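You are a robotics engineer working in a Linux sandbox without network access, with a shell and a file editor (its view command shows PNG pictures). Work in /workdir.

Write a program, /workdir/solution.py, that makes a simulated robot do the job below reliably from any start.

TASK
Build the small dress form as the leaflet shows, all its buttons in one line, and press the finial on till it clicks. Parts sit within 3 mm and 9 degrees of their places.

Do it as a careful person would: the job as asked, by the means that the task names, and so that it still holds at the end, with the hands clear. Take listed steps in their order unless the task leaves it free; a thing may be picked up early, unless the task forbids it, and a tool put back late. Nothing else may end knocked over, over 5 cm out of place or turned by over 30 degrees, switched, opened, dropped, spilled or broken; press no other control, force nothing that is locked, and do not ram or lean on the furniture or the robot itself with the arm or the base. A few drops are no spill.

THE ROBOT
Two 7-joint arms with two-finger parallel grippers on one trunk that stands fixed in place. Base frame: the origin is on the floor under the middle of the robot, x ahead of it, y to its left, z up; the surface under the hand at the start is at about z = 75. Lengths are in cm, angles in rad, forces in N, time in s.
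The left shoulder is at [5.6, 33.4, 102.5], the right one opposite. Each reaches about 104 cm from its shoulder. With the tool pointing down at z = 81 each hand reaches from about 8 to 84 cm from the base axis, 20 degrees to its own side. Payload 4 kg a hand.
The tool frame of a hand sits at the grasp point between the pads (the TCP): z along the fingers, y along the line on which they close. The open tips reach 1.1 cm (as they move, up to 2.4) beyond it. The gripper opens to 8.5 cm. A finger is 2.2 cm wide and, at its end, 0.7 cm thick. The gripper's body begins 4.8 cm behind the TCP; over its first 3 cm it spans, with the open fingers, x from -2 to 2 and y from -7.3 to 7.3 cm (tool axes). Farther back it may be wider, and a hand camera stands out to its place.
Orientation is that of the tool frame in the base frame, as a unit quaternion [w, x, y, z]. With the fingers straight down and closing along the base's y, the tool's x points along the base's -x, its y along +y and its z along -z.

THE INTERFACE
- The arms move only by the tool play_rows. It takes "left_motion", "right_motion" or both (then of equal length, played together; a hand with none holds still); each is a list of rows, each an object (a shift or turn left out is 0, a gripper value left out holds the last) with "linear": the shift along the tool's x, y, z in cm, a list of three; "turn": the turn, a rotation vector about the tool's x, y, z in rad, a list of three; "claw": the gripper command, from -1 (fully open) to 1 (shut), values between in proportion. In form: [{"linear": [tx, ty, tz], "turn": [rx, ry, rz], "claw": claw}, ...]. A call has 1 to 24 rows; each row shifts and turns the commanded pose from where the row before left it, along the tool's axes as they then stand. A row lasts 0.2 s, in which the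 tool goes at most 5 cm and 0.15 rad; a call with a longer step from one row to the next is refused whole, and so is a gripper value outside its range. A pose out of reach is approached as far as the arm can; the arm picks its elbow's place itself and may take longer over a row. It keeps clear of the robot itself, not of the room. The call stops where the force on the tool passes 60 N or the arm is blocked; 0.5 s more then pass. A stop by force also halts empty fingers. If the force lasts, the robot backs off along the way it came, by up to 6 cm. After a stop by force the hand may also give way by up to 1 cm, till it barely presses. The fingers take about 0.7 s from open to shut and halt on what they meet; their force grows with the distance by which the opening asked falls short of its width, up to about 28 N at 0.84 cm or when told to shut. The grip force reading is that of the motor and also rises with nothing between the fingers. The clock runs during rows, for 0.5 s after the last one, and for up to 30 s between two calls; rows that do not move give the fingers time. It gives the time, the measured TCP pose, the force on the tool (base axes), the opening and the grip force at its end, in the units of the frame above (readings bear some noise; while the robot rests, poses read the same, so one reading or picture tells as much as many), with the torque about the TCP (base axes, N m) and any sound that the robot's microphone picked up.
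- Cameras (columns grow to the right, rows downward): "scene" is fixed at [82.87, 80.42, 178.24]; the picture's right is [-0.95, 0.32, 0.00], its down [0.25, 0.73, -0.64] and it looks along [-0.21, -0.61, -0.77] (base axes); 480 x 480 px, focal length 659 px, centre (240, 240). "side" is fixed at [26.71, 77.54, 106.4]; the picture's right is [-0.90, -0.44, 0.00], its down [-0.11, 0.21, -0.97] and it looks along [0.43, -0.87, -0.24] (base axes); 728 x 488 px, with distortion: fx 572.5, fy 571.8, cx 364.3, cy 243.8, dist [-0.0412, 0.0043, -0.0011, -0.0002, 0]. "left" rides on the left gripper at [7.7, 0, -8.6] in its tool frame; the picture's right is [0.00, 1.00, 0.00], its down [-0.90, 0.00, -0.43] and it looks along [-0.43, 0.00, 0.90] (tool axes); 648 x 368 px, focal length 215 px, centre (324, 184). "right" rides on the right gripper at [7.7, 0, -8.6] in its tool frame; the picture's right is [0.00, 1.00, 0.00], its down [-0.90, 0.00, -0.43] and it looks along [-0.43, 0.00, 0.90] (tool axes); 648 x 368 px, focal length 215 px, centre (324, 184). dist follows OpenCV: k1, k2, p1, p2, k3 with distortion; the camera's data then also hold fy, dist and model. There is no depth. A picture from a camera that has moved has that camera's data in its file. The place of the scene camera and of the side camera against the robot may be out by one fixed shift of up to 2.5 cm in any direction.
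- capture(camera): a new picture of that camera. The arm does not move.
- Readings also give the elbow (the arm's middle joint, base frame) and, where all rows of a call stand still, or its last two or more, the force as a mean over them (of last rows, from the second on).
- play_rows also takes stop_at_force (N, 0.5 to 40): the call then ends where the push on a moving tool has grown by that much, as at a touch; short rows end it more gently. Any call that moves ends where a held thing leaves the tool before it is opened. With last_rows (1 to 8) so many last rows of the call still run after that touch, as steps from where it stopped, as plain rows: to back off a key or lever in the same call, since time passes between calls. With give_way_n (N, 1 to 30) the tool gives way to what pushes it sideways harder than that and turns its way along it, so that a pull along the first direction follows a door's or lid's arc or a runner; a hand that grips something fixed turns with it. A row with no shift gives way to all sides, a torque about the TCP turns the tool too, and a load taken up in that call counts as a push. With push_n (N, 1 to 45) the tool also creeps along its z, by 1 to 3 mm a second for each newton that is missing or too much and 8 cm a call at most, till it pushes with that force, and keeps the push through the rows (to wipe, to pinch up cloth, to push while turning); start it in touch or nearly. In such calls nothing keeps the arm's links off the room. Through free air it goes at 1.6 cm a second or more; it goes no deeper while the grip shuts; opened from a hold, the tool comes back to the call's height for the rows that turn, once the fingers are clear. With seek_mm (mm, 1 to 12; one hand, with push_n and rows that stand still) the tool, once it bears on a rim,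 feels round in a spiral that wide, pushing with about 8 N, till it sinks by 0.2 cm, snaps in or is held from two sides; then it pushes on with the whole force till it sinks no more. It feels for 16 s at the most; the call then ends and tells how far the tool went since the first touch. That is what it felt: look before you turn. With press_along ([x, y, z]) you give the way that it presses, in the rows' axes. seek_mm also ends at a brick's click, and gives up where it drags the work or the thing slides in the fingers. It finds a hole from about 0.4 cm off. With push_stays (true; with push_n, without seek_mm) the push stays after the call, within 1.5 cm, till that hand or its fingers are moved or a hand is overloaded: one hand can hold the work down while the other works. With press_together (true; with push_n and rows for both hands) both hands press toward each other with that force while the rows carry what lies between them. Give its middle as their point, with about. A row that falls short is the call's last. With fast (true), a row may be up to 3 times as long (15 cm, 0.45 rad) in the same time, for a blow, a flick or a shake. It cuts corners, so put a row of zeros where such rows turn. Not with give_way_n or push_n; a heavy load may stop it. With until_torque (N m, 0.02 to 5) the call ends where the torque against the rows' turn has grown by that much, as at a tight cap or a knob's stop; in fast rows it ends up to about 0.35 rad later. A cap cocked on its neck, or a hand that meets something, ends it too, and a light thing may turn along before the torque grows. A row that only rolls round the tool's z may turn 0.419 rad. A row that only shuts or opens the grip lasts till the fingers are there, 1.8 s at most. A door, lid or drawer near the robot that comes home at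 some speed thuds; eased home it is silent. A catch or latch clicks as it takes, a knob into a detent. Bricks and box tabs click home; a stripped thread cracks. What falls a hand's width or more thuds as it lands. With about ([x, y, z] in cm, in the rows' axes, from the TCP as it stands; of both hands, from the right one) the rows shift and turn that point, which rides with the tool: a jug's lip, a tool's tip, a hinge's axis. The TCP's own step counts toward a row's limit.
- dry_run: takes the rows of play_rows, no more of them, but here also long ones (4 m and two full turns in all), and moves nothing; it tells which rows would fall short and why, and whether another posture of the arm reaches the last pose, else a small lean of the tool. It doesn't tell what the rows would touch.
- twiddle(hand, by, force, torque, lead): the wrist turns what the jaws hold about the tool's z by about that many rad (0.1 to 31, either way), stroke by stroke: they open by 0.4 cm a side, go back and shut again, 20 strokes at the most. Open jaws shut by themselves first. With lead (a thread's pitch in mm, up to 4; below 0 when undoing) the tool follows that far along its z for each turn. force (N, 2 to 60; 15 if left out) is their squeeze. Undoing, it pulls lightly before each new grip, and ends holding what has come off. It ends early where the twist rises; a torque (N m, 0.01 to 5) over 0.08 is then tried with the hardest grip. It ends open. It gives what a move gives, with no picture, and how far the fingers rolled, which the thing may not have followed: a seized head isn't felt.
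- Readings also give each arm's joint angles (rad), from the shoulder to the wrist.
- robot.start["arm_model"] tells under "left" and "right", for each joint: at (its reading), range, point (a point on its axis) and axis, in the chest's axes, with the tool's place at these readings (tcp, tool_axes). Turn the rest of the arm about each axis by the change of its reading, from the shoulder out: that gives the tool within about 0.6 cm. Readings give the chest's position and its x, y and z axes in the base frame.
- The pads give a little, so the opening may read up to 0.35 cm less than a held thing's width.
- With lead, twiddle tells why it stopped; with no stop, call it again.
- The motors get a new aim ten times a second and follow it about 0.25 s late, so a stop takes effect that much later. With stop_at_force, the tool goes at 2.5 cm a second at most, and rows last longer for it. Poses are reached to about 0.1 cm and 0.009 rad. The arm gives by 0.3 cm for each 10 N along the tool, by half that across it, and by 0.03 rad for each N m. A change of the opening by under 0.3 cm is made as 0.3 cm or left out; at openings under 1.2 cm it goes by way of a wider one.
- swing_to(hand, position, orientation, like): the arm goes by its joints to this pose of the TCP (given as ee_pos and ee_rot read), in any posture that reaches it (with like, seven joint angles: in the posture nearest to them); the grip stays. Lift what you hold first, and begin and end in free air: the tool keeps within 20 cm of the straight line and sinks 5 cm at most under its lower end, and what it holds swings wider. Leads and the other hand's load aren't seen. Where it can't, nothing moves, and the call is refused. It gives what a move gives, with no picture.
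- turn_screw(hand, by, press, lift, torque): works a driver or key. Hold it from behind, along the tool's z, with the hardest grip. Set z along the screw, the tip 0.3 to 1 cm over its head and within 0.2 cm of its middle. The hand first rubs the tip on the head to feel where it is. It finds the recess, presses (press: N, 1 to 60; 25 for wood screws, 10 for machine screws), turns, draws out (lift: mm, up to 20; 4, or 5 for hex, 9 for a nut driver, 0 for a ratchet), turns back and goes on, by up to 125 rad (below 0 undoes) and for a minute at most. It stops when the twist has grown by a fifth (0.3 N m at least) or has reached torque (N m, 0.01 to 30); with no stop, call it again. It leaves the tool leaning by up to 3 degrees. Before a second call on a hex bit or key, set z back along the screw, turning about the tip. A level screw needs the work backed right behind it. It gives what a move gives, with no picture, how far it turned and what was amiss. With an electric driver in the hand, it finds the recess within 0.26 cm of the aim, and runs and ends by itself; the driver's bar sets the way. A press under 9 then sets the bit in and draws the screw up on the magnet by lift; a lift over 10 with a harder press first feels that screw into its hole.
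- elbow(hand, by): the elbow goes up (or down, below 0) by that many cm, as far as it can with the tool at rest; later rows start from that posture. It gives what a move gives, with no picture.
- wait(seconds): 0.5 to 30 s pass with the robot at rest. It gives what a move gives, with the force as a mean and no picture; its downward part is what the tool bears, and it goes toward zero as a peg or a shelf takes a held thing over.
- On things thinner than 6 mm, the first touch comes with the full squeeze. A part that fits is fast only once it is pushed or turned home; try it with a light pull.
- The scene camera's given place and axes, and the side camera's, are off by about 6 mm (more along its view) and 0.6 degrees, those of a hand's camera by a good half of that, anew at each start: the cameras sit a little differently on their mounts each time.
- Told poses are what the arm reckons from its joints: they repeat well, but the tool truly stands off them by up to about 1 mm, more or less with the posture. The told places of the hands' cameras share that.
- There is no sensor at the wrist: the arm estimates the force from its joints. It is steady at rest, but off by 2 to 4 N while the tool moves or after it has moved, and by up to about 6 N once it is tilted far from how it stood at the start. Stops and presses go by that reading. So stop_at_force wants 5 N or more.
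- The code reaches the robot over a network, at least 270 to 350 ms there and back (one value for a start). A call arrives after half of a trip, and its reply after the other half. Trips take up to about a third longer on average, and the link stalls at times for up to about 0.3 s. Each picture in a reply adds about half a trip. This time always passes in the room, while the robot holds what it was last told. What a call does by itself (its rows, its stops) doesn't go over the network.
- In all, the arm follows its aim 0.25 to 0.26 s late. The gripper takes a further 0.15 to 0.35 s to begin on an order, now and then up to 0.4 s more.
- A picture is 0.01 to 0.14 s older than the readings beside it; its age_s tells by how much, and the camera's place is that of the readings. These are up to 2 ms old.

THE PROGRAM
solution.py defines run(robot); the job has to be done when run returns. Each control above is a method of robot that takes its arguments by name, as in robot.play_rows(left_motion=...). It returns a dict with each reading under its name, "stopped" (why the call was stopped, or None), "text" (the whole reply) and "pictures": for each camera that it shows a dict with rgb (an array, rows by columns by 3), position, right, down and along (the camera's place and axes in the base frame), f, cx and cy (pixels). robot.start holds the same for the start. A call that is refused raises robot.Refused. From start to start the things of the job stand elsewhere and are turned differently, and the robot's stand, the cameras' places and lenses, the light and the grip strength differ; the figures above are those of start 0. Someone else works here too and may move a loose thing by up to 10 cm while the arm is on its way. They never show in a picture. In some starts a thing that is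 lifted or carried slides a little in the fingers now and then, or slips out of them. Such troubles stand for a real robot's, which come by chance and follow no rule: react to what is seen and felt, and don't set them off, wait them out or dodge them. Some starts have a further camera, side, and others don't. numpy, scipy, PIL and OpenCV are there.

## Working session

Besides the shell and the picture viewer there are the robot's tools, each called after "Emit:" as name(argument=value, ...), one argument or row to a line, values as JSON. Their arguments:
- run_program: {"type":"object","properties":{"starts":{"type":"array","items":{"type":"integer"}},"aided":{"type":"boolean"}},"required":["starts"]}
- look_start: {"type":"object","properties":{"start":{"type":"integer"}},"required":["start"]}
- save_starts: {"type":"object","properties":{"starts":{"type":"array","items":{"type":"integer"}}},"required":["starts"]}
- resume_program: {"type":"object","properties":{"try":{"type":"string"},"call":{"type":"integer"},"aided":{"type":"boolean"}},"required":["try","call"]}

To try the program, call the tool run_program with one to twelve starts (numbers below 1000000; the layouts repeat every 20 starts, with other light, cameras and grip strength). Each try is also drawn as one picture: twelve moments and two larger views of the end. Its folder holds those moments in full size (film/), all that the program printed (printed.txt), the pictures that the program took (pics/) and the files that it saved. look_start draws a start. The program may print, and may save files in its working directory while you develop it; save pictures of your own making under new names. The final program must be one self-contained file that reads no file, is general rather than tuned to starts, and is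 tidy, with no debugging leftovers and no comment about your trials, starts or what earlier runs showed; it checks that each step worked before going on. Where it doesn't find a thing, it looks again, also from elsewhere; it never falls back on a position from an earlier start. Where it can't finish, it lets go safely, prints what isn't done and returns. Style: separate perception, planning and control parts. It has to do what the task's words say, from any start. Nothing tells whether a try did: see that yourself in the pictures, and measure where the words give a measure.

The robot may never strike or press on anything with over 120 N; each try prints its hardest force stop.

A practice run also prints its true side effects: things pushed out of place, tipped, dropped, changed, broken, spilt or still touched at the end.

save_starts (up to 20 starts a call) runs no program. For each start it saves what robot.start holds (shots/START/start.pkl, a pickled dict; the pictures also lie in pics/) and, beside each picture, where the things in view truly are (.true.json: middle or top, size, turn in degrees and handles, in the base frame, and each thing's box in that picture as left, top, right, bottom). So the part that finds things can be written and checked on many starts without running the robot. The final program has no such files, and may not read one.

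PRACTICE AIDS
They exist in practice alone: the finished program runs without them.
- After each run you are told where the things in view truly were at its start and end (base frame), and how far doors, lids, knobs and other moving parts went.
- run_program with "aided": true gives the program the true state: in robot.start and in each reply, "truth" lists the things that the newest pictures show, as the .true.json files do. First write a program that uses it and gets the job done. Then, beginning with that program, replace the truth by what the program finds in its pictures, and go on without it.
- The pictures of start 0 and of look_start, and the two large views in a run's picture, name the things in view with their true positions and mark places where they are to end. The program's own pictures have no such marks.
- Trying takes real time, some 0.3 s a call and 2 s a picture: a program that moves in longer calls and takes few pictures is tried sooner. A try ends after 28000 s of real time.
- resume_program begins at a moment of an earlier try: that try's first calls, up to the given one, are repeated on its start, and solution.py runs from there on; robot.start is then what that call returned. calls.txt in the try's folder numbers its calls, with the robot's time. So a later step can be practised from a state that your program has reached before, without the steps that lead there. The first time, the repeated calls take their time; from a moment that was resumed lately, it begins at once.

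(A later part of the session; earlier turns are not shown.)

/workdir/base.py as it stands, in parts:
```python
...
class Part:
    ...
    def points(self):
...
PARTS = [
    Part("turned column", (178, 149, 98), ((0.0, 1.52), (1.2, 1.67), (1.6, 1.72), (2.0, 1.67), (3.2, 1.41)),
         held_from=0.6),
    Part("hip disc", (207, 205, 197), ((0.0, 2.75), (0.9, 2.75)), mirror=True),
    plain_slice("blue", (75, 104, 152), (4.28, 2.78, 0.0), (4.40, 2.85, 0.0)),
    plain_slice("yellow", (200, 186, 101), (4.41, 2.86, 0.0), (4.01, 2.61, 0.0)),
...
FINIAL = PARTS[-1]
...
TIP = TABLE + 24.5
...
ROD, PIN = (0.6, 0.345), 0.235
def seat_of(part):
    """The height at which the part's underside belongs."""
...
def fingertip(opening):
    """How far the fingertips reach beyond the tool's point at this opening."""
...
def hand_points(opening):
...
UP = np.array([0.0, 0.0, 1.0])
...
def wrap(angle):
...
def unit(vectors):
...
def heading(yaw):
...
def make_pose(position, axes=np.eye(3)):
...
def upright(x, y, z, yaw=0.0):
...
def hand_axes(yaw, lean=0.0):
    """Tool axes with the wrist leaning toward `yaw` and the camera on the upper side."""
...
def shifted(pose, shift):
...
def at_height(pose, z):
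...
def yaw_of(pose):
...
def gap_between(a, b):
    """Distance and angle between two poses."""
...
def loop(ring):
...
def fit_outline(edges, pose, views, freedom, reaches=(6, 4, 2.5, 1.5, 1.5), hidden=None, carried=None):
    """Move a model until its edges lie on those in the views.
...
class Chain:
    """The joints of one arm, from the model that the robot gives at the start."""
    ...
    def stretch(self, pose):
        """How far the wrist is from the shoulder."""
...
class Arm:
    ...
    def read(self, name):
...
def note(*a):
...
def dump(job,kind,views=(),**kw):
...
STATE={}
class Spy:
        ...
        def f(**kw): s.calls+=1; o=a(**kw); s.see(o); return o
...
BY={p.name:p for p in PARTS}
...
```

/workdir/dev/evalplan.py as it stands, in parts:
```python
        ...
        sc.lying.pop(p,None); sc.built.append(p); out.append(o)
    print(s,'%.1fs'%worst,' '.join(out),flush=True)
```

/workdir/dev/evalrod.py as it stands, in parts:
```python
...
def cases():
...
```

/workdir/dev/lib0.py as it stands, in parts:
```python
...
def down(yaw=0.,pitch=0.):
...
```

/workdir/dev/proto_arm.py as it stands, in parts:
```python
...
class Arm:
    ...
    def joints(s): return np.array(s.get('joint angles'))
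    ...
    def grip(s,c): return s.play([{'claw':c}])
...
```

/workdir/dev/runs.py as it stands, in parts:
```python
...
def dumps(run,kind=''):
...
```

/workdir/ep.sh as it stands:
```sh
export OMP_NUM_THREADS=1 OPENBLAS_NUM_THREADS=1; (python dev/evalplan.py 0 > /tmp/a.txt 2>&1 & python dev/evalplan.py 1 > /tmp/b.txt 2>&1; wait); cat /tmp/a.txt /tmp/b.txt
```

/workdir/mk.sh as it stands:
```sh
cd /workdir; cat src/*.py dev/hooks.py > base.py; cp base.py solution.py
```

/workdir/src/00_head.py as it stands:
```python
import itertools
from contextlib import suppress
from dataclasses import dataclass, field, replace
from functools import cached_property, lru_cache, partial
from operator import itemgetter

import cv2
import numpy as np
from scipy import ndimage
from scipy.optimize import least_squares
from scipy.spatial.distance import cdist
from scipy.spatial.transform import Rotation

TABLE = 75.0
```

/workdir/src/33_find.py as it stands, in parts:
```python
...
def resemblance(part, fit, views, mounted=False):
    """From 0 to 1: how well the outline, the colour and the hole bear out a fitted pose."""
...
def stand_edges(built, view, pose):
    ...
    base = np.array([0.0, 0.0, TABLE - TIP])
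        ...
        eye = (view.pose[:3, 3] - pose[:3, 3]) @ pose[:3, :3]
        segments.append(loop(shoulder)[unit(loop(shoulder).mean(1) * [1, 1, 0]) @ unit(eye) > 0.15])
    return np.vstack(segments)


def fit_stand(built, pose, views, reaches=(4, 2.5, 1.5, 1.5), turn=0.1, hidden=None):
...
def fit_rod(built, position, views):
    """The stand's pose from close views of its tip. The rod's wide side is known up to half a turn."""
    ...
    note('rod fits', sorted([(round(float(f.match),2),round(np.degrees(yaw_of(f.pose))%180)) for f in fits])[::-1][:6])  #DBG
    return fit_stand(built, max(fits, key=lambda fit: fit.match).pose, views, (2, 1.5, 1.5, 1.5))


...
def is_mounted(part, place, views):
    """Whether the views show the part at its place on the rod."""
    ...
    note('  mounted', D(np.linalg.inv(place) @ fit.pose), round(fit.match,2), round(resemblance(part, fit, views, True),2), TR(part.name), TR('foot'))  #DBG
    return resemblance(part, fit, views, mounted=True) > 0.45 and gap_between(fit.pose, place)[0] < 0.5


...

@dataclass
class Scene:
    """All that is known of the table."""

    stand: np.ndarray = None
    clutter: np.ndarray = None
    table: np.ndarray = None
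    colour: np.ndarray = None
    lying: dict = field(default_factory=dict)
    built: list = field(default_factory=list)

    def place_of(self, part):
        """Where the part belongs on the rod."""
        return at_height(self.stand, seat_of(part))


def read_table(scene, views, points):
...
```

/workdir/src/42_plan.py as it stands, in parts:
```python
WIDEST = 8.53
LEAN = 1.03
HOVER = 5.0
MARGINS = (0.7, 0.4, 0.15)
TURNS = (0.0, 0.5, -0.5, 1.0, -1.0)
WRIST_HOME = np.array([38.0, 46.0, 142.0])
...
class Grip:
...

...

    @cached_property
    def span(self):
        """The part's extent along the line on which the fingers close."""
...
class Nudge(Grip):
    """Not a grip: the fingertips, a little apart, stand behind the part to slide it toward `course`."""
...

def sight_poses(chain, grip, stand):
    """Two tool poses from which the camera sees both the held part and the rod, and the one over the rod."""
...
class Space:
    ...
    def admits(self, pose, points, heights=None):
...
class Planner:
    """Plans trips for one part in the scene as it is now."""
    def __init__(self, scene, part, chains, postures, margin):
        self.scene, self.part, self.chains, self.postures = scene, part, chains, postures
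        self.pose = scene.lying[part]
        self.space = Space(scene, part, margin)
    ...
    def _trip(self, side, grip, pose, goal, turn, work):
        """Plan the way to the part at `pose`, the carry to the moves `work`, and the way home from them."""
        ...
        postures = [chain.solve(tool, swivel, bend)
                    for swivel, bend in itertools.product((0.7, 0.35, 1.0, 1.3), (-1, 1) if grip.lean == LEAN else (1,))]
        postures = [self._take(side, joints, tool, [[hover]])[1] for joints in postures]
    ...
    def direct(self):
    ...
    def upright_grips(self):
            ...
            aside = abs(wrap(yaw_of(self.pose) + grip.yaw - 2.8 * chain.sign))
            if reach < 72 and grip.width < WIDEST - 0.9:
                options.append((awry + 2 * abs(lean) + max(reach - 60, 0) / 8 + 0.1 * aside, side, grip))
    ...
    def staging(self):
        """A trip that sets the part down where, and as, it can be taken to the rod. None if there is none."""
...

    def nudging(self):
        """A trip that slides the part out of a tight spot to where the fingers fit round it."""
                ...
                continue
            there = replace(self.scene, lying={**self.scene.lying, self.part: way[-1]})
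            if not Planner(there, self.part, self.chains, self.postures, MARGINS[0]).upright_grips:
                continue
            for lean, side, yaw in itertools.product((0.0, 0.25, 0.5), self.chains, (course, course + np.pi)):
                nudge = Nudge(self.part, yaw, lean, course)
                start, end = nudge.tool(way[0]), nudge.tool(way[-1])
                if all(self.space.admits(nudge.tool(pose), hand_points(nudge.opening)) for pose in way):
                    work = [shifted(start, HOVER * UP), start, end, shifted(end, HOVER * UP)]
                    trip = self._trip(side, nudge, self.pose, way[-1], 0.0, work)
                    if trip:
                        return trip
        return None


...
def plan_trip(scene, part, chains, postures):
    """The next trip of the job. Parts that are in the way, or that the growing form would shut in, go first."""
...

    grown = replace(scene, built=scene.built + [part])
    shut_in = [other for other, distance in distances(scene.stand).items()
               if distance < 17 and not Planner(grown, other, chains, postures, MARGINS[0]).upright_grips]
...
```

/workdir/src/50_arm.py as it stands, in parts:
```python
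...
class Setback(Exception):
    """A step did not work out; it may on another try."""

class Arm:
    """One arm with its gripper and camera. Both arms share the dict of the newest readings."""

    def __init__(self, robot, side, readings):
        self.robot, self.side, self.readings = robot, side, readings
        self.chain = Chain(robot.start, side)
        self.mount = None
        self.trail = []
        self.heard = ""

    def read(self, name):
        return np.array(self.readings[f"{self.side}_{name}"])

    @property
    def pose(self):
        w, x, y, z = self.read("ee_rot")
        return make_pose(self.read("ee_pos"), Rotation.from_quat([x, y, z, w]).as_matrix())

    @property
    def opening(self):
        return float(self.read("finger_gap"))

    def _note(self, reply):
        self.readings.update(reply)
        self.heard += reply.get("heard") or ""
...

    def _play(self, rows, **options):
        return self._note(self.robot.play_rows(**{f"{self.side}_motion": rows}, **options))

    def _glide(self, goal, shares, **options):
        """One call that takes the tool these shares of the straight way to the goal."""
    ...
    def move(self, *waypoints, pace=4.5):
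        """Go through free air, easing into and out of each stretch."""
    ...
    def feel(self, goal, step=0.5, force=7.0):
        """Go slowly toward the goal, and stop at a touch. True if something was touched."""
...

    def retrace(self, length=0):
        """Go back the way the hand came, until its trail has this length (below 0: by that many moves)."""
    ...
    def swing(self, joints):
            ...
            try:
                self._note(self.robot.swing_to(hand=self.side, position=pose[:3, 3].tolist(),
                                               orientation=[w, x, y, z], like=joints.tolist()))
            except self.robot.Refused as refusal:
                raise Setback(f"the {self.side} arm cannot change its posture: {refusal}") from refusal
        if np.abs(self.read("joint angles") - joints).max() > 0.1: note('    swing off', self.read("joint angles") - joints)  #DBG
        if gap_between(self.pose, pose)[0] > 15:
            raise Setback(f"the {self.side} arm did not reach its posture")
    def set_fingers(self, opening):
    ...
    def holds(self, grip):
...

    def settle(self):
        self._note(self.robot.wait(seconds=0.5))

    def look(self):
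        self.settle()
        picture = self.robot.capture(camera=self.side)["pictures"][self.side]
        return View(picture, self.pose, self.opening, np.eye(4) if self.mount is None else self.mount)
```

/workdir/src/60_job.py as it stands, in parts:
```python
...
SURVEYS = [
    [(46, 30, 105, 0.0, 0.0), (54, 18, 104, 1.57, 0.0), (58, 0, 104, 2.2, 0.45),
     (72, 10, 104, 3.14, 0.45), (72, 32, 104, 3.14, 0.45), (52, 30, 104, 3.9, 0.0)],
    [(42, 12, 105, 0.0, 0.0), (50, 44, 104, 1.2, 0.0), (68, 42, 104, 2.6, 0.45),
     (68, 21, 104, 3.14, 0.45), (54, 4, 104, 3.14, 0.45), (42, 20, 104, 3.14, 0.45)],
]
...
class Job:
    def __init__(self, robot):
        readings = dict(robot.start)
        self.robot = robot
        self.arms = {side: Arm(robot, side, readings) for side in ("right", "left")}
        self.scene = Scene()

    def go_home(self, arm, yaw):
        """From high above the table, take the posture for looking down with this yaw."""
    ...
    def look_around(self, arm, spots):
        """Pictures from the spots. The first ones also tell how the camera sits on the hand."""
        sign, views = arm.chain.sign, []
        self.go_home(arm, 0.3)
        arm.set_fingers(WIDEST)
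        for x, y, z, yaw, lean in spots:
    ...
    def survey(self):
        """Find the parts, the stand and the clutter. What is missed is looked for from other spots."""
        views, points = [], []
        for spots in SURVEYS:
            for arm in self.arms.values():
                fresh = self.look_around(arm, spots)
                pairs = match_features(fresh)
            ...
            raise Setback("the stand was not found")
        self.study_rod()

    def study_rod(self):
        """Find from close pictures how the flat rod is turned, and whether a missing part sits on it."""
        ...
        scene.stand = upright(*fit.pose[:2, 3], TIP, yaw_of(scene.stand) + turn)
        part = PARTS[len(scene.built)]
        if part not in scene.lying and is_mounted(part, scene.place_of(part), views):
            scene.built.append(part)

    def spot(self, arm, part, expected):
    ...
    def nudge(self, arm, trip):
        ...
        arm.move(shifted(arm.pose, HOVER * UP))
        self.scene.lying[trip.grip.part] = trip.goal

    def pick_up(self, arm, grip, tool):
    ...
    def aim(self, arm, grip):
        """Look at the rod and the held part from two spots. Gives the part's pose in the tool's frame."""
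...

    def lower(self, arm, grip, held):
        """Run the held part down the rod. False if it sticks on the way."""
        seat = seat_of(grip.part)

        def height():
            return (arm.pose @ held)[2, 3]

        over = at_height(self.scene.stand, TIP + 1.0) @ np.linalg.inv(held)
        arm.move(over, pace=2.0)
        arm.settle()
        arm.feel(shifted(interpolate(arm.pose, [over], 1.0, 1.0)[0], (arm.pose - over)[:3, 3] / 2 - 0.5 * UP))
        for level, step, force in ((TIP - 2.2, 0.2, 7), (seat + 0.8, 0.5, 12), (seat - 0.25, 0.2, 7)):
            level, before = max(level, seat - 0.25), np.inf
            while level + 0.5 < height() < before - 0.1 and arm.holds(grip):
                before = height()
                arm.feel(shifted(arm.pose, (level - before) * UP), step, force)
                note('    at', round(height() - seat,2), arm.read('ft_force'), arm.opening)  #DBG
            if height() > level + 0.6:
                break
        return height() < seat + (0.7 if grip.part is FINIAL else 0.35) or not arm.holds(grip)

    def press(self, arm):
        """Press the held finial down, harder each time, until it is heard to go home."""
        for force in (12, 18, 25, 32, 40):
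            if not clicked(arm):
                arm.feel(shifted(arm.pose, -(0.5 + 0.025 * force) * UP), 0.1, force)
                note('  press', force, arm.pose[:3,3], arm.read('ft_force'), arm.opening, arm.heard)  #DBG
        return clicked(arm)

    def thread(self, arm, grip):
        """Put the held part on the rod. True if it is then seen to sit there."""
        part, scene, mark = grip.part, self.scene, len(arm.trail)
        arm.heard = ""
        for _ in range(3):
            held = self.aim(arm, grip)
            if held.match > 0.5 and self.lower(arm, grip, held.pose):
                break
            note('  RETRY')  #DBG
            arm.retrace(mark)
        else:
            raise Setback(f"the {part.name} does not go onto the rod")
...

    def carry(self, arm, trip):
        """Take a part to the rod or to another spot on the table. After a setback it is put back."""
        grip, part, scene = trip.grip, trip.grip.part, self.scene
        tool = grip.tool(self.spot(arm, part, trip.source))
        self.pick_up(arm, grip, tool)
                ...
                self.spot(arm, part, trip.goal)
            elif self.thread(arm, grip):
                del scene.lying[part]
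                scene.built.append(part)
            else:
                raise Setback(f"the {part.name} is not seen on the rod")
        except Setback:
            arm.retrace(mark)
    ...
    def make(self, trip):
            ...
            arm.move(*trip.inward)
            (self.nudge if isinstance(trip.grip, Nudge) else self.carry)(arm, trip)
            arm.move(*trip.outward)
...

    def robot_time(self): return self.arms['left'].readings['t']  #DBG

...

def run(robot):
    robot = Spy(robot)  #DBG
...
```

```bash
cd /workdir && python - <<'E'
import re
p='src/33_find.py'; s=open(p).read()
s=s.replace("""        segments.append(loop(shoulder)[unit(loop(shoulder).mean(1) * [1, 1, 0]) @ unit(eye) > 0.15])
""","""        segments.append(loop(shoulder)[unit(loop(shoulder).mean(1) * [1, 1, 0]) @ unit(eye) > 0.15])
        if np.abs(unit(eye[:2])).min() > 0.3:
            segments.append([[[*np.sign(eye[:2]) * ROD, z] for z in (stack, -1.65)]])
""")
s=s.replace("views, (2, 1.5, 1.5, 1.5))","views, (3,) * 10)")
open(p,'w').write(s)
E
sh mk.sh; cat > t.py <<'E'
from dev.evalrod import *
print([ (round(float(err(f.pose,t)),1),round(float(f.match),2)) for name,built,views,t in cases() for f in [fit_rod(built,np.array(t['centre'])+[.3,-.3,0],views)]])
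R={}
for d in list(dumps('012','mounted'))+list(dumps('013','mounted')):
    k=PARTS.index(BY[d['part']])
    for j in (k,k+1):
        if j>13: continue
        part=PARTS[j]; place=at_height(d['stand'],seat_of(part))
        fit = fit_outline(partial(part_edges, part), place, d['views'], np.array([0.2, 0.2, 0.1, 0.01, 0.01, 0.1 * part.keyed]), (5, 3, 2, 1.5))
        R.setdefault((part.name,j==k),[]).append('%.2f/%.2f/%.2f'%(fit.match,resemblance(part,fit,d['views'],True),gap_between(fit.pose,place)[0]))
for p in PARTS:
    for b in(True,False): print(p.name[:8].ljust(8),'+' if b else '-',*R.get((p.name,b),[]))
E
python t.py; rm -f log.txt
```

```text
[(0.2, 0.83), (0.2, 0.84), (0.4, 0.83), (-0.8, 0.84), (-0.3, 0.82), (-0.1, 0.87), (0.5, 0.88), (0.8, 0.88), (-0.0, 0.87), (0.2, 0.83), (0.1, 0.84), (1.4, 0.7), (1.1, 0.69), (0.5, 0.86), (0.4, 0.85), (0.1, 0.73), (0.3, 0.72), (3.4, 0.84), (3.1, 0.85), (2.7, 0.81), (-0.0, 0.84), (0.1, 0.84), (0.3, 0.81), (-0.1, 0.79), (-0.5, 0.81)]
turned c + 0.95/0.52/0.11 0.85/0.64/0.05 0.79/0.65/0.02 0.78/0.41/0.07
turned c -
hip disc + 0.95/0.85/0.06 0.94/0.90/0.12 0.97/0.94/0.02 0.90/0.89/0.10
hip disc - 0.24/0.09/0.05 0.22/0.16/0.06 0.24/0.16/0.16 0.27/0.10/0.04
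blue sli + 0.91/0.83/0.04 0.82/0.78/0.03 0.92/0.79/0.13 0.88/0.82/0.05
blue sli - 0.35/0.02/0.15 0.47/0.05/0.15 0.36/0.03/0.16 0.23/0.02/0.36
yellow s + 0.86/0.54/0.10 0.77/0.65/0.09 0.92/0.86/0.12 0.83/0.62/0.06
yellow s - 0.62/0.00/0.24 0.66/0.00/0.27 0.59/0.00/0.19 0.64/0.00/0.24
green sl + 0.84/0.69/0.06 0.79/0.74/0.03 0.90/0.83/0.08 0.88/0.81/0.08
green sl - 0.59/0.04/0.10 0.53/0.08/0.09 0.65/0.09/0.13 0.59/0.07/0.05
pink sli + 0.86/0.70/0.07 0.78/0.74/0.06 0.85/0.80/0.06 0.85/0.77/0.07
pink sli - 0.38/0.00/0.13 0.36/0.00/0.17 0.43/0.02/0.39 0.42/0.01/0.34
purple s + 0.91/0.74/0.10 0.79/0.71/0.14 0.88/0.84/0.03 0.81/0.76/0.02
purple s - 0.44/0.15/0.07 0.41/0.14/0.06 0.45/0.12/0.03 0.45/0.15/0.04
orange s + 0.91/0.73/0.04 0.81/0.77/0.06 0.85/0.80/0.04 0.88/0.81/0.04
orange s - 0.47/0.00/0.11 0.40/0.00/0.16 0.45/0.00/0.15 0.47/0.00/0.14
teal sli + 0.86/0.57/0.07 0.77/0.63/0.02 0.74/0.50/0.05 0.80/0.77/0.05 0.83/0.60/0.10
teal sli - 0.55/0.00/0.03 0.46/0.00/0.01 0.59/0.00/0.04 0.53/0.00/0.02
red slic + 0.88/0.76/0.08 0.80/0.56/0.01 0.63/0.56/0.08 0.82/0.75/0.03 0.88/0.80/0.03
red slic - 0.49/0.00/0.07 0.44/0.00/0.11 0.37/0.00/0.09 0.46/0.00/0.07 0.46/0.00/0.16
shoulder + 0.97/0.92/0.07 0.96/0.84/0.03 0.95/0.94/0.02 0.86/0.85/0.04 0.95/0.87/0.07
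shoulder - 0.55/0.25/0.13 0.59/0.23/0.07 0.48/0.21/0.07 0.62/0.28/0.06 0.60/0.19/0.06
neck pie + 0.84/0.80/0.07 0.73/0.66/0.03 0.73/0.71/0.03 0.86/0.85/0.06 0.80/0.76/0.07
neck pie - 0.39/0.36/0.18 0.30/0.26/0.25 0.33/0.31/0.13 0.28/0.27/0.19 0.21/0.18/0.23
neck rin + 0.80/0.55/0.06 0.88/0.39/0.06 0.89/0.65/0.05 0.94/0.60/0.02 0.91/0.48/0.09
neck rin - 0.38/0.02/0.08 0.34/0.04/0.09 0.32/0.02/0.06 0.45/0.04/0.07 0.30/0.03/0.05
finial   + 0.68/0.57/0.10 0.90/0.81/0.03 0.88/0.81/0.12 0.90/0.85/0.02 0.89/0.83/0.03
finial   - 0.10/0.01/0.27 0.22/0.14/0.11 0.17/0.04/0.30 0.17/0.06/0.13 0.15/0.01/0.25
```

```bash
cd /workdir && grep -h "heard" runs/01[234]*/log.txt | cut -c1-140 | head -12; grep -E "^[0-9.]+ call|  at |held|stand|RETRY|touch" runs/013_start2/log.txt | cut -c1-175 | sed -n 1,90p
```

```text
    ! 1770.7 {'heard': 'snap'} 
heard: snap
    ! 2358.9 {'heard': 'snap'} 
    ! 2051.3 {'heard': 'snap'} 
    ! 1480.2 {'heard': 'snap'} 
    ! 2087.2 {'heard': 'snap'} 
    ! 1480.3 {'heard': 'snap'} 
    ! 1494.6 {'heard': 'pop'} 
143.7 call 71 d 3 turned column Grip left lean 1.03 yaw 1.57 to [55.81 1.99 77.00 y8.5 t0.0]
  held <-0.05 0.09 0.04 | 0.8 -0.1 -0.0> (0.83, 0.85) 260 [54.87 7.73 100.48 y8.8 t0.5] T[54.9, 7.7, 102.1] y176.0 h3.2
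  stand [55.83 1.93 99.50 y8.5 t0.0] 0.82 122 T[55.8, 2.0, 87.2] y-177.0 h24.5
    at 20.27 [0.4 0.4 2.4] 3.32
    at 0.78 [2.1 1.8 3.5] 3.32
    at 0.03 [1.3 0.1 8.9] 3.32
218.7 call 101 d 7 hip disc Grip right lean 1.03 yaw 3.14 to [55.83 1.93 80.20 y8.5 t0.0]
  held <0.02 0.01 -0.05 | 0.1 0.6 0.0> (0.96, 0.96) 278 [48.51 0.81 100.44 y8.5 t0.8] T[48.4, 0.8, 101.0] y-138.0 h0.9
  stand [55.92 2.05 99.50 y8.5 t0.0] 0.78 92 T[55.8, 2.0, 87.2] y-177.0 h24.5
    at 17.08 [ 1.3 -1.2 -1.8] 5.27
    at 0.74 [ 1.3 -0.6 -1.9] 5.27
    at -0.06 [ 0.9 -2.1  2.1] 5.27
292.6 call 132 d 11 blue slice Grip left lean 0.0 yaw 3.14 to [68.50 18.00 75.00 y8.5 t0.0]
345.9 call 152 d 14 blue slice Grip left lean 1.03 yaw 3.14 to [55.92 2.05 81.10 y8.5 t0.0]
  held <-0.05 -0.09 -0.05 | -0.0 -0.1 -0.8> (0.9, 0.88) 257 [45.91 0.50 100.49 y7.7 t0.2] T[45.9, 0.6, 101.4] y8.0 h1.6
  stand [55.89 1.93 99.50 y8.5 t0.0] 0.81 59 T[55.8, 2.0, 87.2] y-177.0 h24.5
    at 16.47 [-1.5  1.3  2.6] 5.61
    ! 393.1 {} stopped in row 4 (left hand): touch's line, as far along as th
    at 16.39 [-0.1  0.5 -2.9] 5.61
  RETRY
  held <-0.15 -0.10 0.26 | -0.3 1.2 -0.9> (0.72, 0.92) 250 [45.78 0.30 100.79 y7.8 t1.3] T[45.8, 0.4, 101.7] y8.0 h1.6
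  stand [55.86 1.92 99.50 y8.5 t0.0] 0.6 58 T[55.8, 2.0, 87.2] y-177.0 h24.5
    at 16.65 [-0.3  2.   2.8] 5.61
    ! 421.9 {} stopped in row 3 (left hand): touch's line, as far along as th
    at 16.56 [ 0.3  0.3 -2.9] 5.65
  RETRY
  held <-0.19 -0.09 0.36 | 0.7 3.1 -1.2> (0.56, 0.88) 253 [45.72 0.24 100.81 y7.5 t3.0] T[45.7, 0.3, 101.7] y8.0 h1.6
  stand [55.88 1.92 99.50 y8.5 t0.0] 0.64 64 T[55.8, 2.0, 87.2] y-177.0 h24.5
    ! 449.3 {} stopped in row 15 (left hand): touch's line, as far along as t
    at 16.66 [-0.1  0.1 -1.1] 5.65
    ! 450.8 {} stopped in row 3 (left hand): touch's line, as far along as th
    at 16.64 [-0.5  0.3 -1.8] 5.65
  RETRY
618.5 call 291 d 21 blue slice Grip left lean 1.03 yaw 3.14 to [55.80 1.97 81.10 y7.3 t0.0]
  held <0.01 -0.08 -0.16 | 0.1 -0.1 -1.1> (0.78, 0.89) 252 [45.82 0.66 100.28 y6.5 t0.2] T[45.8, 0.7, 101.2] y7.0 h1.6
  stand [55.87 1.95 99.50 y7.3 t0.0] 0.71 70 T[55.8, 2.0, 87.2] y-177.0 h24.5
    at 16.62 [0.5 0.3 3.5] 5.61
    ! 669.1 {} stopped in row 4 (left hand): touch's line, as far along as th
    at 16.51 [-0.2  0.5 -3. ] 5.65
    ! 670.8 {} stopped in row 4 (left hand): touch's line, as far along as th
    at 15.93 [ 0.8  1.9 -0.9] 5.65
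    ! 672.3 {} stopped in row 3 (left hand): touch's line, as far along as th
    at 15.94 [ 3.4  0.6 -0.1] 5.65
  RETRY
  held <-0.24 -0.11 0.31 | 0.3 10.2 -1.5> (0.45, 0.89) 267 [45.64 0.56 100.77 y5.9 t10.2] T[45.8, 0.7, 101.6] y6.0 h1.6
  stand [55.81 1.94 99.50 y7.3 t0.0] 0.75 64 T[55.8, 2.1, 87.2] y-176.0 h24.5
    ! 702.5 {} stopped in row 15 (left hand): touch's line, as far along as t
    at 16.65 [-0.1  0.7 -1.1] 5.65
    ! 704.0 {} stopped in row 4 (left hand): touch's line, as far along as th
    at 16.57 [ 0.8  0.9 -3.5] 5.65
  RETRY
  held <-0.24 -0.08 0.29 | 0.7 10.3 -1.5> (0.43, 0.89) 266 [45.64 0.59 100.75 y5.8 t10.3] T[45.8, 0.7, 101.6] y6.0 h1.6
  stand [55.82 1.97 99.50 y7.3 t0.0] 0.73 62 T[55.8, 2.1, 87.2] y-176.0 h24.5
    at 16.19 [ 0.5  1.2 -1.1] 5.65
    at 0.86 [-0.8  3.3 -0.4] 5.65
    at -0.11 [-0.6  3.4  2.7] 5.65
759.2 call 360 d 27 yellow slice Grip right lean 0.0 yaw 0.0 to [49.00 -16.50 75.00 y7.3 t0.0]
    ! 781.0 {} stopped in row 5 (right hand): the held thing left the tool; the commanded pose is now the measured one
940.0 call 445 d 31 yellow slice Grip right lean 0.0 yaw 0.0 to [49.00 -16.50 75.00 y7.3 t0.0]
986.5 call 465 d 34 yellow slice Grip left lean 1.03 yaw 3.14 to [55.78 1.99 82.70 y7.3 t0.0]
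  held <0.15 -0.15 -0.14 | -2.0 -0.3 0.3> (0.68, 0.74) 386 [45.94 0.61 100.34 y7.6 t2.1] T[45.8, 0.7, 101.3] y7.0 h1.6
  stand [55.88 1.97 99.50 y7.3 t0.0] 0.67 79 T[55.8, 2.1, 87.2] y-176.0 h24.5
    at 14.56 [-0.8 -0.8 -1.3] 5.52
    ! 1041.0 {} stopped in row 5 (left hand): touch's line, as far along as th
    at 13.53 [ 2.3 -0.4 -3.4] 5.52
    at 0.53 [ 1.9  0.1 -1.8] 5.52
    at -0.07 [2.4 0.7 0.2] 5.52
1064.6 call 498 d 38 green slice Grip left lean 0.0 yaw 0.0 to [68.50 18.00 75.00 y7.3 t0.0]
1109.2 call 518 d 41 green slice Grip left lean 1.03 yaw 3.14 to [55.88 1.97 84.30 y7.3 t0.0]
  held <0.13 -0.11 -0.11 | -0.3 0.1 0.0> (0.9, 0.94) 426 [46.60 0.68 100.33 y7.3 t0.2] T[46.6, 0.8, 101.2] y7.0 h1.6
  stand [55.83 2.02 99.50 y7.3 t0.0] 0.77 73 T[55.8, 2.1, 87.2] y-176.0 h24.5
    at 12.98 [ 0.5 -0.5 -2.9] 4.96
    at 0.79 [-0.2 -1.1 -2.8] 4.96
    at -0.06 [ 1.3 -3.8  1.2] 4.96
1184.6 call 549 d 45 pink slice Grip left lean 0.25 yaw 3.14 to [68.50 18.00 75.00 y7.3 t0.0]
1231.5 call 568 d 48 pink slice Grip left lean 1.03 yaw 3.14 to [55.83 2.02 85.90 y7.3 t0.0]
  held <0.10 -0.11 0.02 | 0.0 0.0 -0.5> (0.8, 0.79) 383 [47.74 0.84 100.54 y6.4 t0.4] T[47.7, 0.9, 101.3] y5.0 h1.6
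  stand [55.84 2.01 99.50 y7.3 t0.0] 0.68 77 T[55.8, 2.1, 87.2] y-176.0 h24.5
    at 11.36 [ 0.7 -1.3 -2.2] 4.37
    at 0.85 [-1.2 -1.3 -0.4] 4.37
    at 0.0 [-2.   0.8  3.6] 4.37
1296.8 call 597 d 52 purple slice Grip right lean 0.0 yaw 0.0 to [44.50 -6.00 75.00 y7.3 t0.0]
1348.1 call 617 d 55 purple slice Grip left lean 1.03 yaw 3.14 to [55.84 2.01 87.50 y7.3 t0.0]
  held <0.09 -0.09 -0.14 | 0.5 0.7 -1.5> (0.69, 0.77) 266 [47.35 0.88 100.42 y5.8 t1.0] T[47.4, 0.7, 101.2] y7.0 h1.6
  stand [55.86 2.02 99.50 y7.3 t0.0] 0.7 73 T[55.8, 2.1, 87.2] y-175.0 h24.5
    at 9.74 [-2.2 -0.4 -3.7] 4.91
    at 0.99 [-4.3  0.6  0.4] 4.91
    at -0.02 [-4.8  3.1  3.3] 4.91
1410.0 call 647 d 59 orange slice Grip left lean 0.0 yaw 0.0 to [62.50 24.00 75.00 y7.3 t0.0]
1462.8 call 667 d 62 orange slice Grip left lean 1.03 yaw 3.14 to [55.86 2.02 89.10 y7.3 t0.0]
```

```bash
cd /workdir && python - <<'E'
def sub(p,a,b):
    s=open(p).read(); assert s.count(a)==1,(p,a,s.count(a)); open(p,'w').write(s.replace(a,b))
sub('src/33_find.py',"return resemblance(part, fit, views, mounted=True) > 0.45 and","return fit.match * resemblance(part, fit, views, mounted=True) > 0.23 and")
p='src/42_plan.py'
sub(p,'''    @property
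    def opening(self):
        return round(''','''    @property
    def skew(self):
        """The angle at which the pads meet the line between their two points of contact."""
        across = heading(self.yaw + np.pi / 2)
        reach = self.part.points @ across
        chord = self.part.points[np.argmax(reach)] - self.part.points[np.argmin(reach)]
        return np.arccos(min(unit(chord[:2]) @ across[:2], 1.0))

    @property
    def opening(self):
        return round(''')
sub(p,'''def sight_poses(''','''@dataclass
class Press(Grip):
    """Not a grip: the shut fingers lie level on top of the part, to press it down with their side."""

    opening = 0.0

    @property
    def loaded(self):
        return hand_points(self.opening)

    def tool(self, pose):
        axes = hand_axes(self.yaw, self.lean)
        return pose @ make_pose(self.part.height * UP - axes @ [-1.1, 0.0, fingertip(self.opening) - 1.2], axes)


def sight_poses(''')
sub(p,"self.pose = scene.lying[part]","self.pose = scene.lying.get(part)")
sub(p,"(-1, 1) if grip.lean == LEAN else (1,)","(-1, 1) if grip.lean >= LEAN else (1,)")
sub(p,"if reach < 72 and grip.width < WIDEST - 0.9:","if reach < 72 and grip.width < WIDEST - 0.9 and grip.skew < SKEW:")
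sub(p,"HOVER = 5.0\n","HOVER = 5.0\nSKEW = 0.3\n")
sub(p,'''    @cached_property
    def upright_grips(self):''','''    def pressing(self):
        """A trip that looks at the part, which sits on the rod, and then presses it down."""
        place, options = self.scene.place_of(self.part), []
        for (side, chain), yaw in itertools.product(self.chains.items(), np.arange(24) * np.pi / 12):
            press = Press(self.part, yaw, np.pi / 2)
            strain = abs(chain.stretch(press.tool(place)) - 50) + 8 * abs(wrap(yaw_of(place) + yaw - 2.6 * chain.sign))
            options.append((strain, side, press))
        for _, side, press in sorted(options, key=itemgetter(0)):
            tool = press.tool(place)
            work = [shifted(tool, 2.0 * UP - 9.0 * tool[:3, 2]), shifted(tool, 2.0 * UP), tool, shifted(tool, HOVER * UP)]
            if all(self.space.admits(pose, press.loaded, self.space.beside_rod) for pose in work):
                trip = self._trip(side, press, place, place, 0.0, work)
                if trip:
                    return trip
        return None

    @cached_property
    def upright_grips(self):''')
sub(p,'''    grown = replace(scene, built=scene.built + [part])
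''','''    if part in scene.built:
        return Planner(scene, part, chains, postures, MARGINS[0]).pressing()
    if part not in scene.lying:
        return None
    grown = replace(scene, built=scene.built + [part])
''')
p='src/50_arm.py'
sub(p,'''class Arm:
    """One arm with its gripper and camera. Both arms share the dict of the newest readings."""

    def __init__(self, robot, side, readings):
        self.robot, self.side, self.readings = robot, side, readings
        self.chain = Chain(robot.start, side)
        self.mount = None
        self.trail = []
        self.heard = ""

    def read(self, name):
        return np.array(self.readings[f"{self.side}_{name}"])
''','''class Link:
    """The robot with its newest readings, and whether the last sound of a push fit was that of going home."""

    def __init__(self, robot):
        self.robot = robot
        self.readings = dict(robot.start)
        self.clicked = False

    def call(self, control, **arguments):
        try:
            reply = getattr(self.robot, control)(**arguments)
        except self.robot.Refused as refusal:
            raise Setback(f"{control} was refused: {refusal}") from refusal
        self.readings.update(reply)
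        for sound in re.findall("snap|click|pop", reply.get("heard") or ""):
            self.clicked = sound != "pop"
        extra={k:v for k,v in reply.items() if not k.startswith(('left','right','chest','stopped')) and k not in('t','text','pictures','truth')}  #DBG
        if extra or reply.get('stopped'): note('    !', reply.get('t'), extra, (reply['stopped'] or '')[:150].replace('the force on the tool changed by as much as was asked; the commanded pose now lies on the row','touch')[:110])  #DBG
        return reply


class Arm:
    """One arm with its gripper and camera."""

    def __init__(self, link, side):
        self.link, self.side = link, side
        self.chain = Chain(link.readings, side)
        self.mount = None
        self.trail = []

    def read(self, name):
        return np.array(self.link.readings[f"{self.side}_{name}"])
''')
s=open(p).read(); i=s.index('    def _note('); j=s.index('    def _glide(')
open(p,'w').write(s[:i]+'''    def _play(self, rows, **options):
        return self.link.call("play_rows", **{f"{self.side}_motion": rows}, **options)

'''+s[j:])
sub(p,'''            try:
                self._note(self.robot.swing_to(hand=self.side, position=pose[:3, 3].tolist(),
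                                               orientation=[w, x, y, z], like=joints.tolist()))
            except self.robot.Refused as refusal:
                raise Setback(f"the {self.side} arm cannot change its posture: {refusal}") from refusal
''','''            self.link.call("swing_to", hand=self.side, position=pose[:3, 3].tolist(), orientation=[w, x, y, z],
                           like=joints.tolist())
''')
sub(p,'''    def settle(self):
        self._note(self.robot.wait(seconds=0.5))''','''    def settle(self):
        self.link.call("wait", seconds=0.5)''')
sub(p,'self.robot.capture(camera=self.side)["pictures"]','self.link.call("capture", camera=self.side)["pictures"]')
sub(p,'''    def retrace(self''','''    def push_down(self, force):
        """Bear down for a few seconds with this force on what the tool touches."""
        self._play([{"linear": [0.0, 0.0, 0.0]}] * 15, push_n=force, press_along=(-UP @ self.pose[:3, :3]).tolist())

    def retrace(self''')
sub('src/00_head.py','import itertools\n','import itertools\nimport re\nfrom collections import Counter\n')

p='src/60_job.py'
sub(p,'''        readings = dict(robot.start)
        self.robot = robot
        self.arms = {side: Arm(robot, side, readings) for side in ("right", "left")}
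        self.scene = Scene()
''','''        self.robot = robot  #DBG
        self.link = Link(robot)
        self.arms = {side: Arm(self.link, side) for side in ("right", "left")}
        self.scene = Scene()
''')
sub(p,'''        part = PARTS[len(scene.built)]
        if part not in scene.lying and is_mounted(part, scene.place_of(part), views):
            scene.built.append(part)
''','''        part = scene.next_part
        if part not in scene.lying and part not in scene.built and is_mounted(part, scene.place_of(part), views):
            scene.built.append(part)
''')
sub('src/33_find.py','''    def place_of(self, part):''','''    @property
    def next_part(self):
        """The part to work on: the lowest one that is not on the rod, or else the finial."""
        return PARTS[min(len(self.built), len(PARTS) - 1)]

    def place_of(self, part):''')
s=open(p).read(); i=s.index('    def lower('); j=s.index('    def carry(')
s=s[:i]+'''    def lower(self, arm, grip, held):
        """Run the held part down the rod. Gives the height at which it sticks, or None if it does not."""
        seat = seat_of(grip.part)

        def height():
            return (arm.pose @ held)[2, 3]

        over = at_height(self.scene.stand, TIP + 1.0) @ np.linalg.inv(held)
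        arm.move(over, pace=2.0)
        arm.settle()
        arm.feel(shifted(over, (arm.pose - over)[:3, 3] / 2 - 0.5 * UP))
        for level, step, force in ((TIP - 2.8, 0.2, 7), (seat + 0.8, 0.5, 12), (seat - 0.25, 0.2, 7)):
            level, before = max(level, seat - 0.25), np.inf
            while level + 0.5 < height() < before - 0.15 and arm.holds(grip):
                before = height()
                arm.feel(shifted(arm.pose, (level - before) * UP), step, force)
                note('    at', round(height() - seat,2), round(height(),2), arm.read('ft_force'), arm.opening)  #DBG
            if height() > level + 0.6:
                break
        seated = height() < seat + (0.7 if grip.part is FINIAL else 0.35)
        return None if seated or not arm.holds(grip) else height()

    def thread(self, arm, grip):
        """Run the held part down the rod. If its slot catches on the rod's corners, it is tried a little turned."""
        scene, mark = self.scene, len(arm.trail)
        yaw, twists = yaw_of(scene.stand), itertools.cycle((0.08, -0.08, 0.0))
        try:
            for _ in range(4):
                held = self.aim(arm, grip)
                if held.match > 0.5:
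                    stuck = self.lower(arm, grip, held.pose)
                    if stuck is None:
                        yaw = yaw_of(scene.stand)
                        return
                    if grip.part.keyed and TIP - 2.6 < stuck < TIP - 1.0:
                        scene.stand = upright(*scene.stand[:3, 3], yaw + next(twists))
                note('  RETRY')  #DBG
                arm.retrace(mark)
            raise Setback(f"the {grip.part.name} does not go onto the rod")
        finally:
            scene.stand = upright(*scene.stand[:3, 3], yaw)

    def mount(self, arm, grip):
        """Put the held part on the rod, let go of it and see that it sits there."""
        part, scene, mark = grip.part, self.scene, len(arm.trail)
        self.link.clicked = False
        self.thread(arm, grip)
        arm.set_fingers(grip.opening)
        _, behind, over = sight_poses(arm.chain, grip, scene.stand)
        arm.trail[mark + 1:] = [at_height(arm.pose, over[2, 3])]
        arm.retrace(-1)
        arm.move(shifted(behind, 4.0 * UP))
        view = arm.look()
        dump(self, 'mounted', views=[view], part=part.name)  #DBG
        if not is_mounted(part, scene.place_of(part), [view]):
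            raise Setback(f"the {part.name} is not seen on the rod")
        del scene.lying[part]
        scene.built.append(part)

    def press(self, arm, trip):
        """Press the finial down, harder each time, until it is heard to go home."""
        tool = trip.grip.tool(trip.goal)
        arm.move(*trip.carry)
        view = arm.look()
        dump(self, 'press', views=[view])  #DBG
        if not is_mounted(FINIAL, trip.goal, [view]):
            self.scene.built.remove(FINIAL)
            raise Setback("the finial is not seen on the rod")
        arm.move(shifted(tool, 2.0 * UP))
        arm.feel(shifted(tool, -0.1 * UP), step=0.2)
        note('  touch', (arm.pose-tool)[:3,3], arm.read('ft_force'), arm.opening)  #DBG
        for force in (15, 25, 35, 45):
            if not self.link.clicked:
                arm.push_down(force)
                note('  press', force, (arm.pose-tool)[:3,3], arm.read('ft_force'), self.link.clicked, self.link.readings['text'][:200].replace('\\n',' '))  #DBG
        arm.move(shifted(tool, HOVER * UP))
        if not self.link.clicked:
            raise Setback("the finial was not heard to click")

'''+s[j:]
open(p,'w').write(s)
sub(p,'''            elif self.thread(arm, grip):
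                del scene.lying[part]
                scene.built.append(part)
            else:
                raise Setback(f"the {part.name} is not seen on the rod")
''','''            else:
                self.mount(arm, grip)
''')
sub(p,"grip, part, scene = trip.grip, trip.grip.part, self.scene\n        tool = grip.tool(self.spot","grip, part = trip.grip, trip.grip.part\n        tool = grip.tool(self.spot")
sub(p,"(self.nudge if isinstance(trip.grip, Nudge) else self.carry)(arm, trip)","{Grip: self.carry, Nudge: self.nudge, Press: self.press}[type(trip.grip)](arm, trip)")
s=open(p).read(); i=s.index('    def robot_time('); j=s.index('def run(')
s=s[:i]+'''    def robot_time(self): return self.link.readings['t']  #DBG

    def advance(self):
        """Plan the next trip and make it."""
        part = self.scene.next_part
        chains = {side: arm.chain for side, arm in self.arms.items()}
        postures = {side: arm.read("joint angles") for side, arm in self.arms.items()}
        trip = plan_trip(self.scene, part, chains, postures)
        if not trip:
            dump(self, 'noplan')  #DBG
            raise Setback(f"no way was found to the {part.name}")
        self.make(trip)

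    @property
    def done(self):
        return FINIAL in self.scene.built and self.link.clicked

    def build(self):
        """Make trip after trip. After each setback the table is surveyed anew."""
        steps, setbacks, surveyed = Counter(), Counter(), False
        surveyed = bool(STATE)  #DBG
        while not self.done and steps[self.scene.next_part] < 20 and setbacks[self.scene.next_part] < 6:
            part = self.scene.next_part
            steps[part] += 1
            try:
                (self.advance if surveyed else self.survey)()
                surveyed = True
            except Setback as setback:
                print(f"Setback: {setback}.")
                note('SETBACK', self.robot_time(), setback)  #DBG
                setbacks[part] += 1
                surveyed = False
        if not self.done:
            print("Not done:", self.scene.next_part.name)


'''+s[j:]
open(p,'w').write(s)
sub(p,'''        views, points = [], []
        for spots in SURVEYS:''','''        views, points = [], []
        for arm in self.arms.values():
            self.go_home(arm, 0.3)
        for spots in SURVEYS:''')
sub(p,'''        sign, views = arm.chain.sign, []
        self.go_home(arm, 0.3)
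''','''        sign, views = arm.chain.sign, []
        self.go_home(arm, 0.3)
''')
s=open('dev/evalplan.py').read()
s=s.replace("    print(s,'%.1fs'","    tr=plan_trip(sc,FINIAL,C,Q); out.append('P'+(tr.side[0]+'%d%+d'%(np.degrees(yaw_of(sc.stand)+tr.grip.yaw)%360,np.sign(tr.posture[5])) if tr else 'FAIL'))\n    print(s,'%.1fs'")
open('dev/evalplan.py','w').write(s)
E
sh mk.sh; time sh ep.sh; grep -E "call .* finial" runs/013_start*/log.txt
```

```text
40 1.6s l(0.50)R207 R176 lR267 rR267 lR267 l(0.25)R267 R267 L87 rR267 R267+ lR267 R176 L117 R176 Pr252-1
42 1.0s L92+ R183 lR183 L183+ lR183 l(0.25)R183+ L183 R183+ R183 R183+ R183 R183+ L183+ R183 Pl92-1
44 2.0s R190 rL160 lR220+ r(0.25)R220+ lR220+ l(0.25)R220+ rR220+ l(0.25)R220+ rR220+ R220+ lR220+ L160 rL160 L160 Pl175-1
46 0.7s L150 R240 L91 rPUSH5(0.25)*r(0.50)R271 R271 l(0.25)R271 r(-0.25)R271+ r(0.75)R271 r(0.25)R271 lR271 l(0.25)R271 L150+ L150 L150 Pl166-1
48 0.7s <should>l(0.50)L149 R208+ lL89 l(0.50)L89 lL89 l(0.25)R269 rL89 l(0.25)L89 rL89 lR269 r(0.25)R269 r(0.50)R208+ L149 R208+ Pr179-1
13 1.0s L167 R167 <neck p>r(0.25)lR167+ L167+ rR167 lR167 r(0.25)R167 lR167+ rPUSH5r*R167 lR167+ lR167 L167 R167 r(0.25)R167 Pl107-1
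35 0.7s L180 R180 lR180 rR180 lR180 l*R180 r*R180 l(-0.25)R180 R180 lR180 lR180+ r(0.25)R180 L180+ L150 Pl90-1
39 1.0s L97 R216+ L97+ R277 lL97 l(0.25)L97 l(0.50)*L97 l(0.50)L97 rL97 L97 lL97 L126 R247 R187 Pr247-1
41 3.0s R214+ R185 <neck p>l(0.25)lR185 rR185 lR185 l(0.50)R185 rR185 lR185 rPUSH8(0.50)*rR185 lR185 lR185 R185 rR185 L185 Pl109-1
43 2.6s R166 L166 lR166+ rR166 L166 lR166 rR166 lR166 rPUSH3*r(0.25)R166 lR166+ lR166+ r(0.50)L196 L136+ L166 Pr256-1
45 1.2s L199 R199 lR260+ rR260 L80+ l*R260 rR260 lR260 rR260 lR260 lPUSH5(0.25)*lR260 r(0.50)R199 L109+ L109 Pr185-1
47 1.1s r(0.25)L202 R172 lR172+ rR172+ lR172 lR172+ r(0.25)R172 l(0.50)R172+ L172+ lR172+ lR172+ L82 L202 L172 Pr277-1
49 0.9s <should>lR176 R176 lPUSH3*lPUSH3*lPUSH3*lPUSH3*lPUSH3*lPUSH3* rR266+ L86+ lR266 rR266 lR266 rR266 lR266 lR266 L115 r(-0.25)R176 L115+ Pr250-1
31 0.8s L205 R205 lR175 rR175 R175 lR175 lR175 rR175 rR175 lR175+ lR175 R205+ R205 L175 Pr190-1
37 0.7s L163 lL163 l(0.25)L104 rPUSH3l(0.75)L104 lL104 l(0.25)L104 L104 lL104 rL104 lL104 L104 R223+ L163 L163 Pr194-1
runs/013_start1/log.txt:2294.6 call 1013 d 98 finial Grip left lean 1.03 yaw 3.14 to [67.17 6.20 98.30 y5.4 t0.0]
runs/013_start2/log.txt:2005.1 call 906 d 95 finial Grip left lean 1.03 yaw 3.14 to [55.89 2.02 98.30 y7.3 t0.0]
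runs/013_start4/log.txt:1427.1 call 666 d 85 finial Grip left lean 1.03 yaw 2.09 to [71.78 -7.38 98.30 y40.4 t0.0]
runs/013_start6/log.txt:2038.1 call 890 d 87 finial Grip left lean 1.03 yaw 4.19 to [72.09 -9.69 98.30 y-88.4 t0.0]
real	1m12.888s
user	2m18.443s
sys	0m1.276s
```

```bash
cd /workdir && python - <<'E'
def sub(p,a,b):
    s=open(p).read(); assert s.count(a)==1,(p,a,s.count(a)); open(p,'w').write(s.replace(a,b))
p='src/42_plan.py'
sub(p,'''            there = replace(self.scene, lying={**self.scene.lying, self.part: way[-1]})
            if not Planner(there, self.part, self.chains, self.postures, MARGINS[0]).upright_grips:
                continue
            for lean, side, yaw in itertools.product((0.0, 0.25, 0.5), self.chains, (course, course + np.pi)):
                nudge = Nudge(self.part, yaw, lean, course)
                start, end = nudge.tool(way[0]), nudge.tool(way[-1])
                if all(self.space.admits(nudge.tool(pose), hand_points(nudge.opening)) for pose in way):
                    work = [shifted(start, HOVER * UP), start, end, shifted(end, HOVER * UP)]
                    trip = self._trip(side, nudge, self.pose, way[-1], 0.0, work)
                    if trip:
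                        return trip
        return None
''','''            there = replace(self.scene, lying={**self.scene.lying, self.part: way[-1]})
            onward = Planner(there, self.part, self.chains, self.postures, MARGINS[0])
            trip = onward.upright_grips and self._slide(way, course)
            if trip and (onward.direct() or onward.staging()):
                return trip
        return None
''')
sub(p,'''    def nudging(self):''','''    def _slide(self, way, course):
        """A trip that slides the part through these poses."""
        for lean, side, yaw in itertools.product((0.0, 0.25, 0.5), self.chains, (course, course + np.pi)):
            nudge = Nudge(self.part, yaw, lean, course)
            start, end = nudge.tool(way[0]), nudge.tool(way[-1])
            if all(self.space.admits(nudge.tool(pose), hand_points(nudge.opening)) for pose in way):
                work = [shifted(start, HOVER * UP), start, end, shifted(end, HOVER * UP)]
                trip = self._trip(side, nudge, self.pose, way[-1], 0.0, work)
                if trip:
                    return trip
        return None

    def nudging(self):''')
p='src/60_job.py'
sub(p,"        self.scene = Scene()\n","        self.scene = Scene()\n        self.surveyed = False\n")
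sub(p,"        self.scene.lying[trip.grip.part] = trip.goal\n","        self.surveyed = False\n")
sub(p,'''        self.study_rod()
''','''        self.study_rod()
        self.surveyed = True
''')
sub(p,'''        steps, setbacks, surveyed = Counter(), Counter(), False
        surveyed = bool(STATE)  #DBG
''','''        steps, setbacks = Counter(), Counter()
        self.surveyed = bool(STATE)  #DBG
''')
sub(p,'''                (self.advance if surveyed else self.survey)()
                surveyed = True
''','''                (self.advance if self.surveyed else self.survey)()
''')
sub(p,"                surveyed = False\n","                self.surveyed = False\n")
E
sh mk.sh; time sh ep.sh | grep -E "PUSH|FAIL"; python res.py 013_start4 85
```

```text
46 0.8s L150 R240 L91 rPUSH5(0.25)*r(0.50)R271 R271 l(0.25)R271 r(-0.25)R271+ r(0.75)R271 r(0.25)R271 lR271 l(0.25)R271 L150+ L150 L150 Pl166-1
13 1.1s L167 R167 <neck p>r(0.25)lR167+ L167+ rR167 lR167 r(0.25)R167 lR167+ rPUSH5r*R167 lR167+ lR167 L167 R167 r(0.25)R167 Pl107-1
41 3.1s R214+ R185 <neck p>l(0.25)lR185 rR185 lR185 l(0.50)R185 rR185 lR185 rPUSH8(0.50)*rR185 lR185 lR185 R185 rR185 L185 Pl109-1
43 2.4s R166 L166 lR166+ rR166 L166 lR166 rR166 lR166 rPUSH3*r(0.25)R166 lR166+ lR166+ r(0.50)L196 L136+ L166 Pr256-1
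45 1.3s L199 R199 lR260+ rR260 L80+ l*R260 rR260 lR260 rR260 lR260 lPUSH5(0.25)*lR260 r(0.50)R199 L109+ L109 Pr185-1
49 3.7s <should>lR176 R176 lPUSH3*L86+ rR266+ L86+ lR266 rR266 lR266 rR266 lR266 lR266 L115 r(-0.25)R176 L115+ Pr250-1
37 0.6s L163 lL163 l(0.25)L104 rPUSH3l(0.75)L104 lL104 l(0.25)L104 L104 lL104 rL104 lL104 L104 R223+ L163 L163 Pr194-1
call 666
real	1m8.646s
user	2m10.359s
sys	0m1.058s
```

```bash
cd /workdir && ls runs | tail -4 && python res.py 013_start4 85 && python -c "import solution"
```

```text
013_start2
013_start4
013_start6
014_start4
call 666
```

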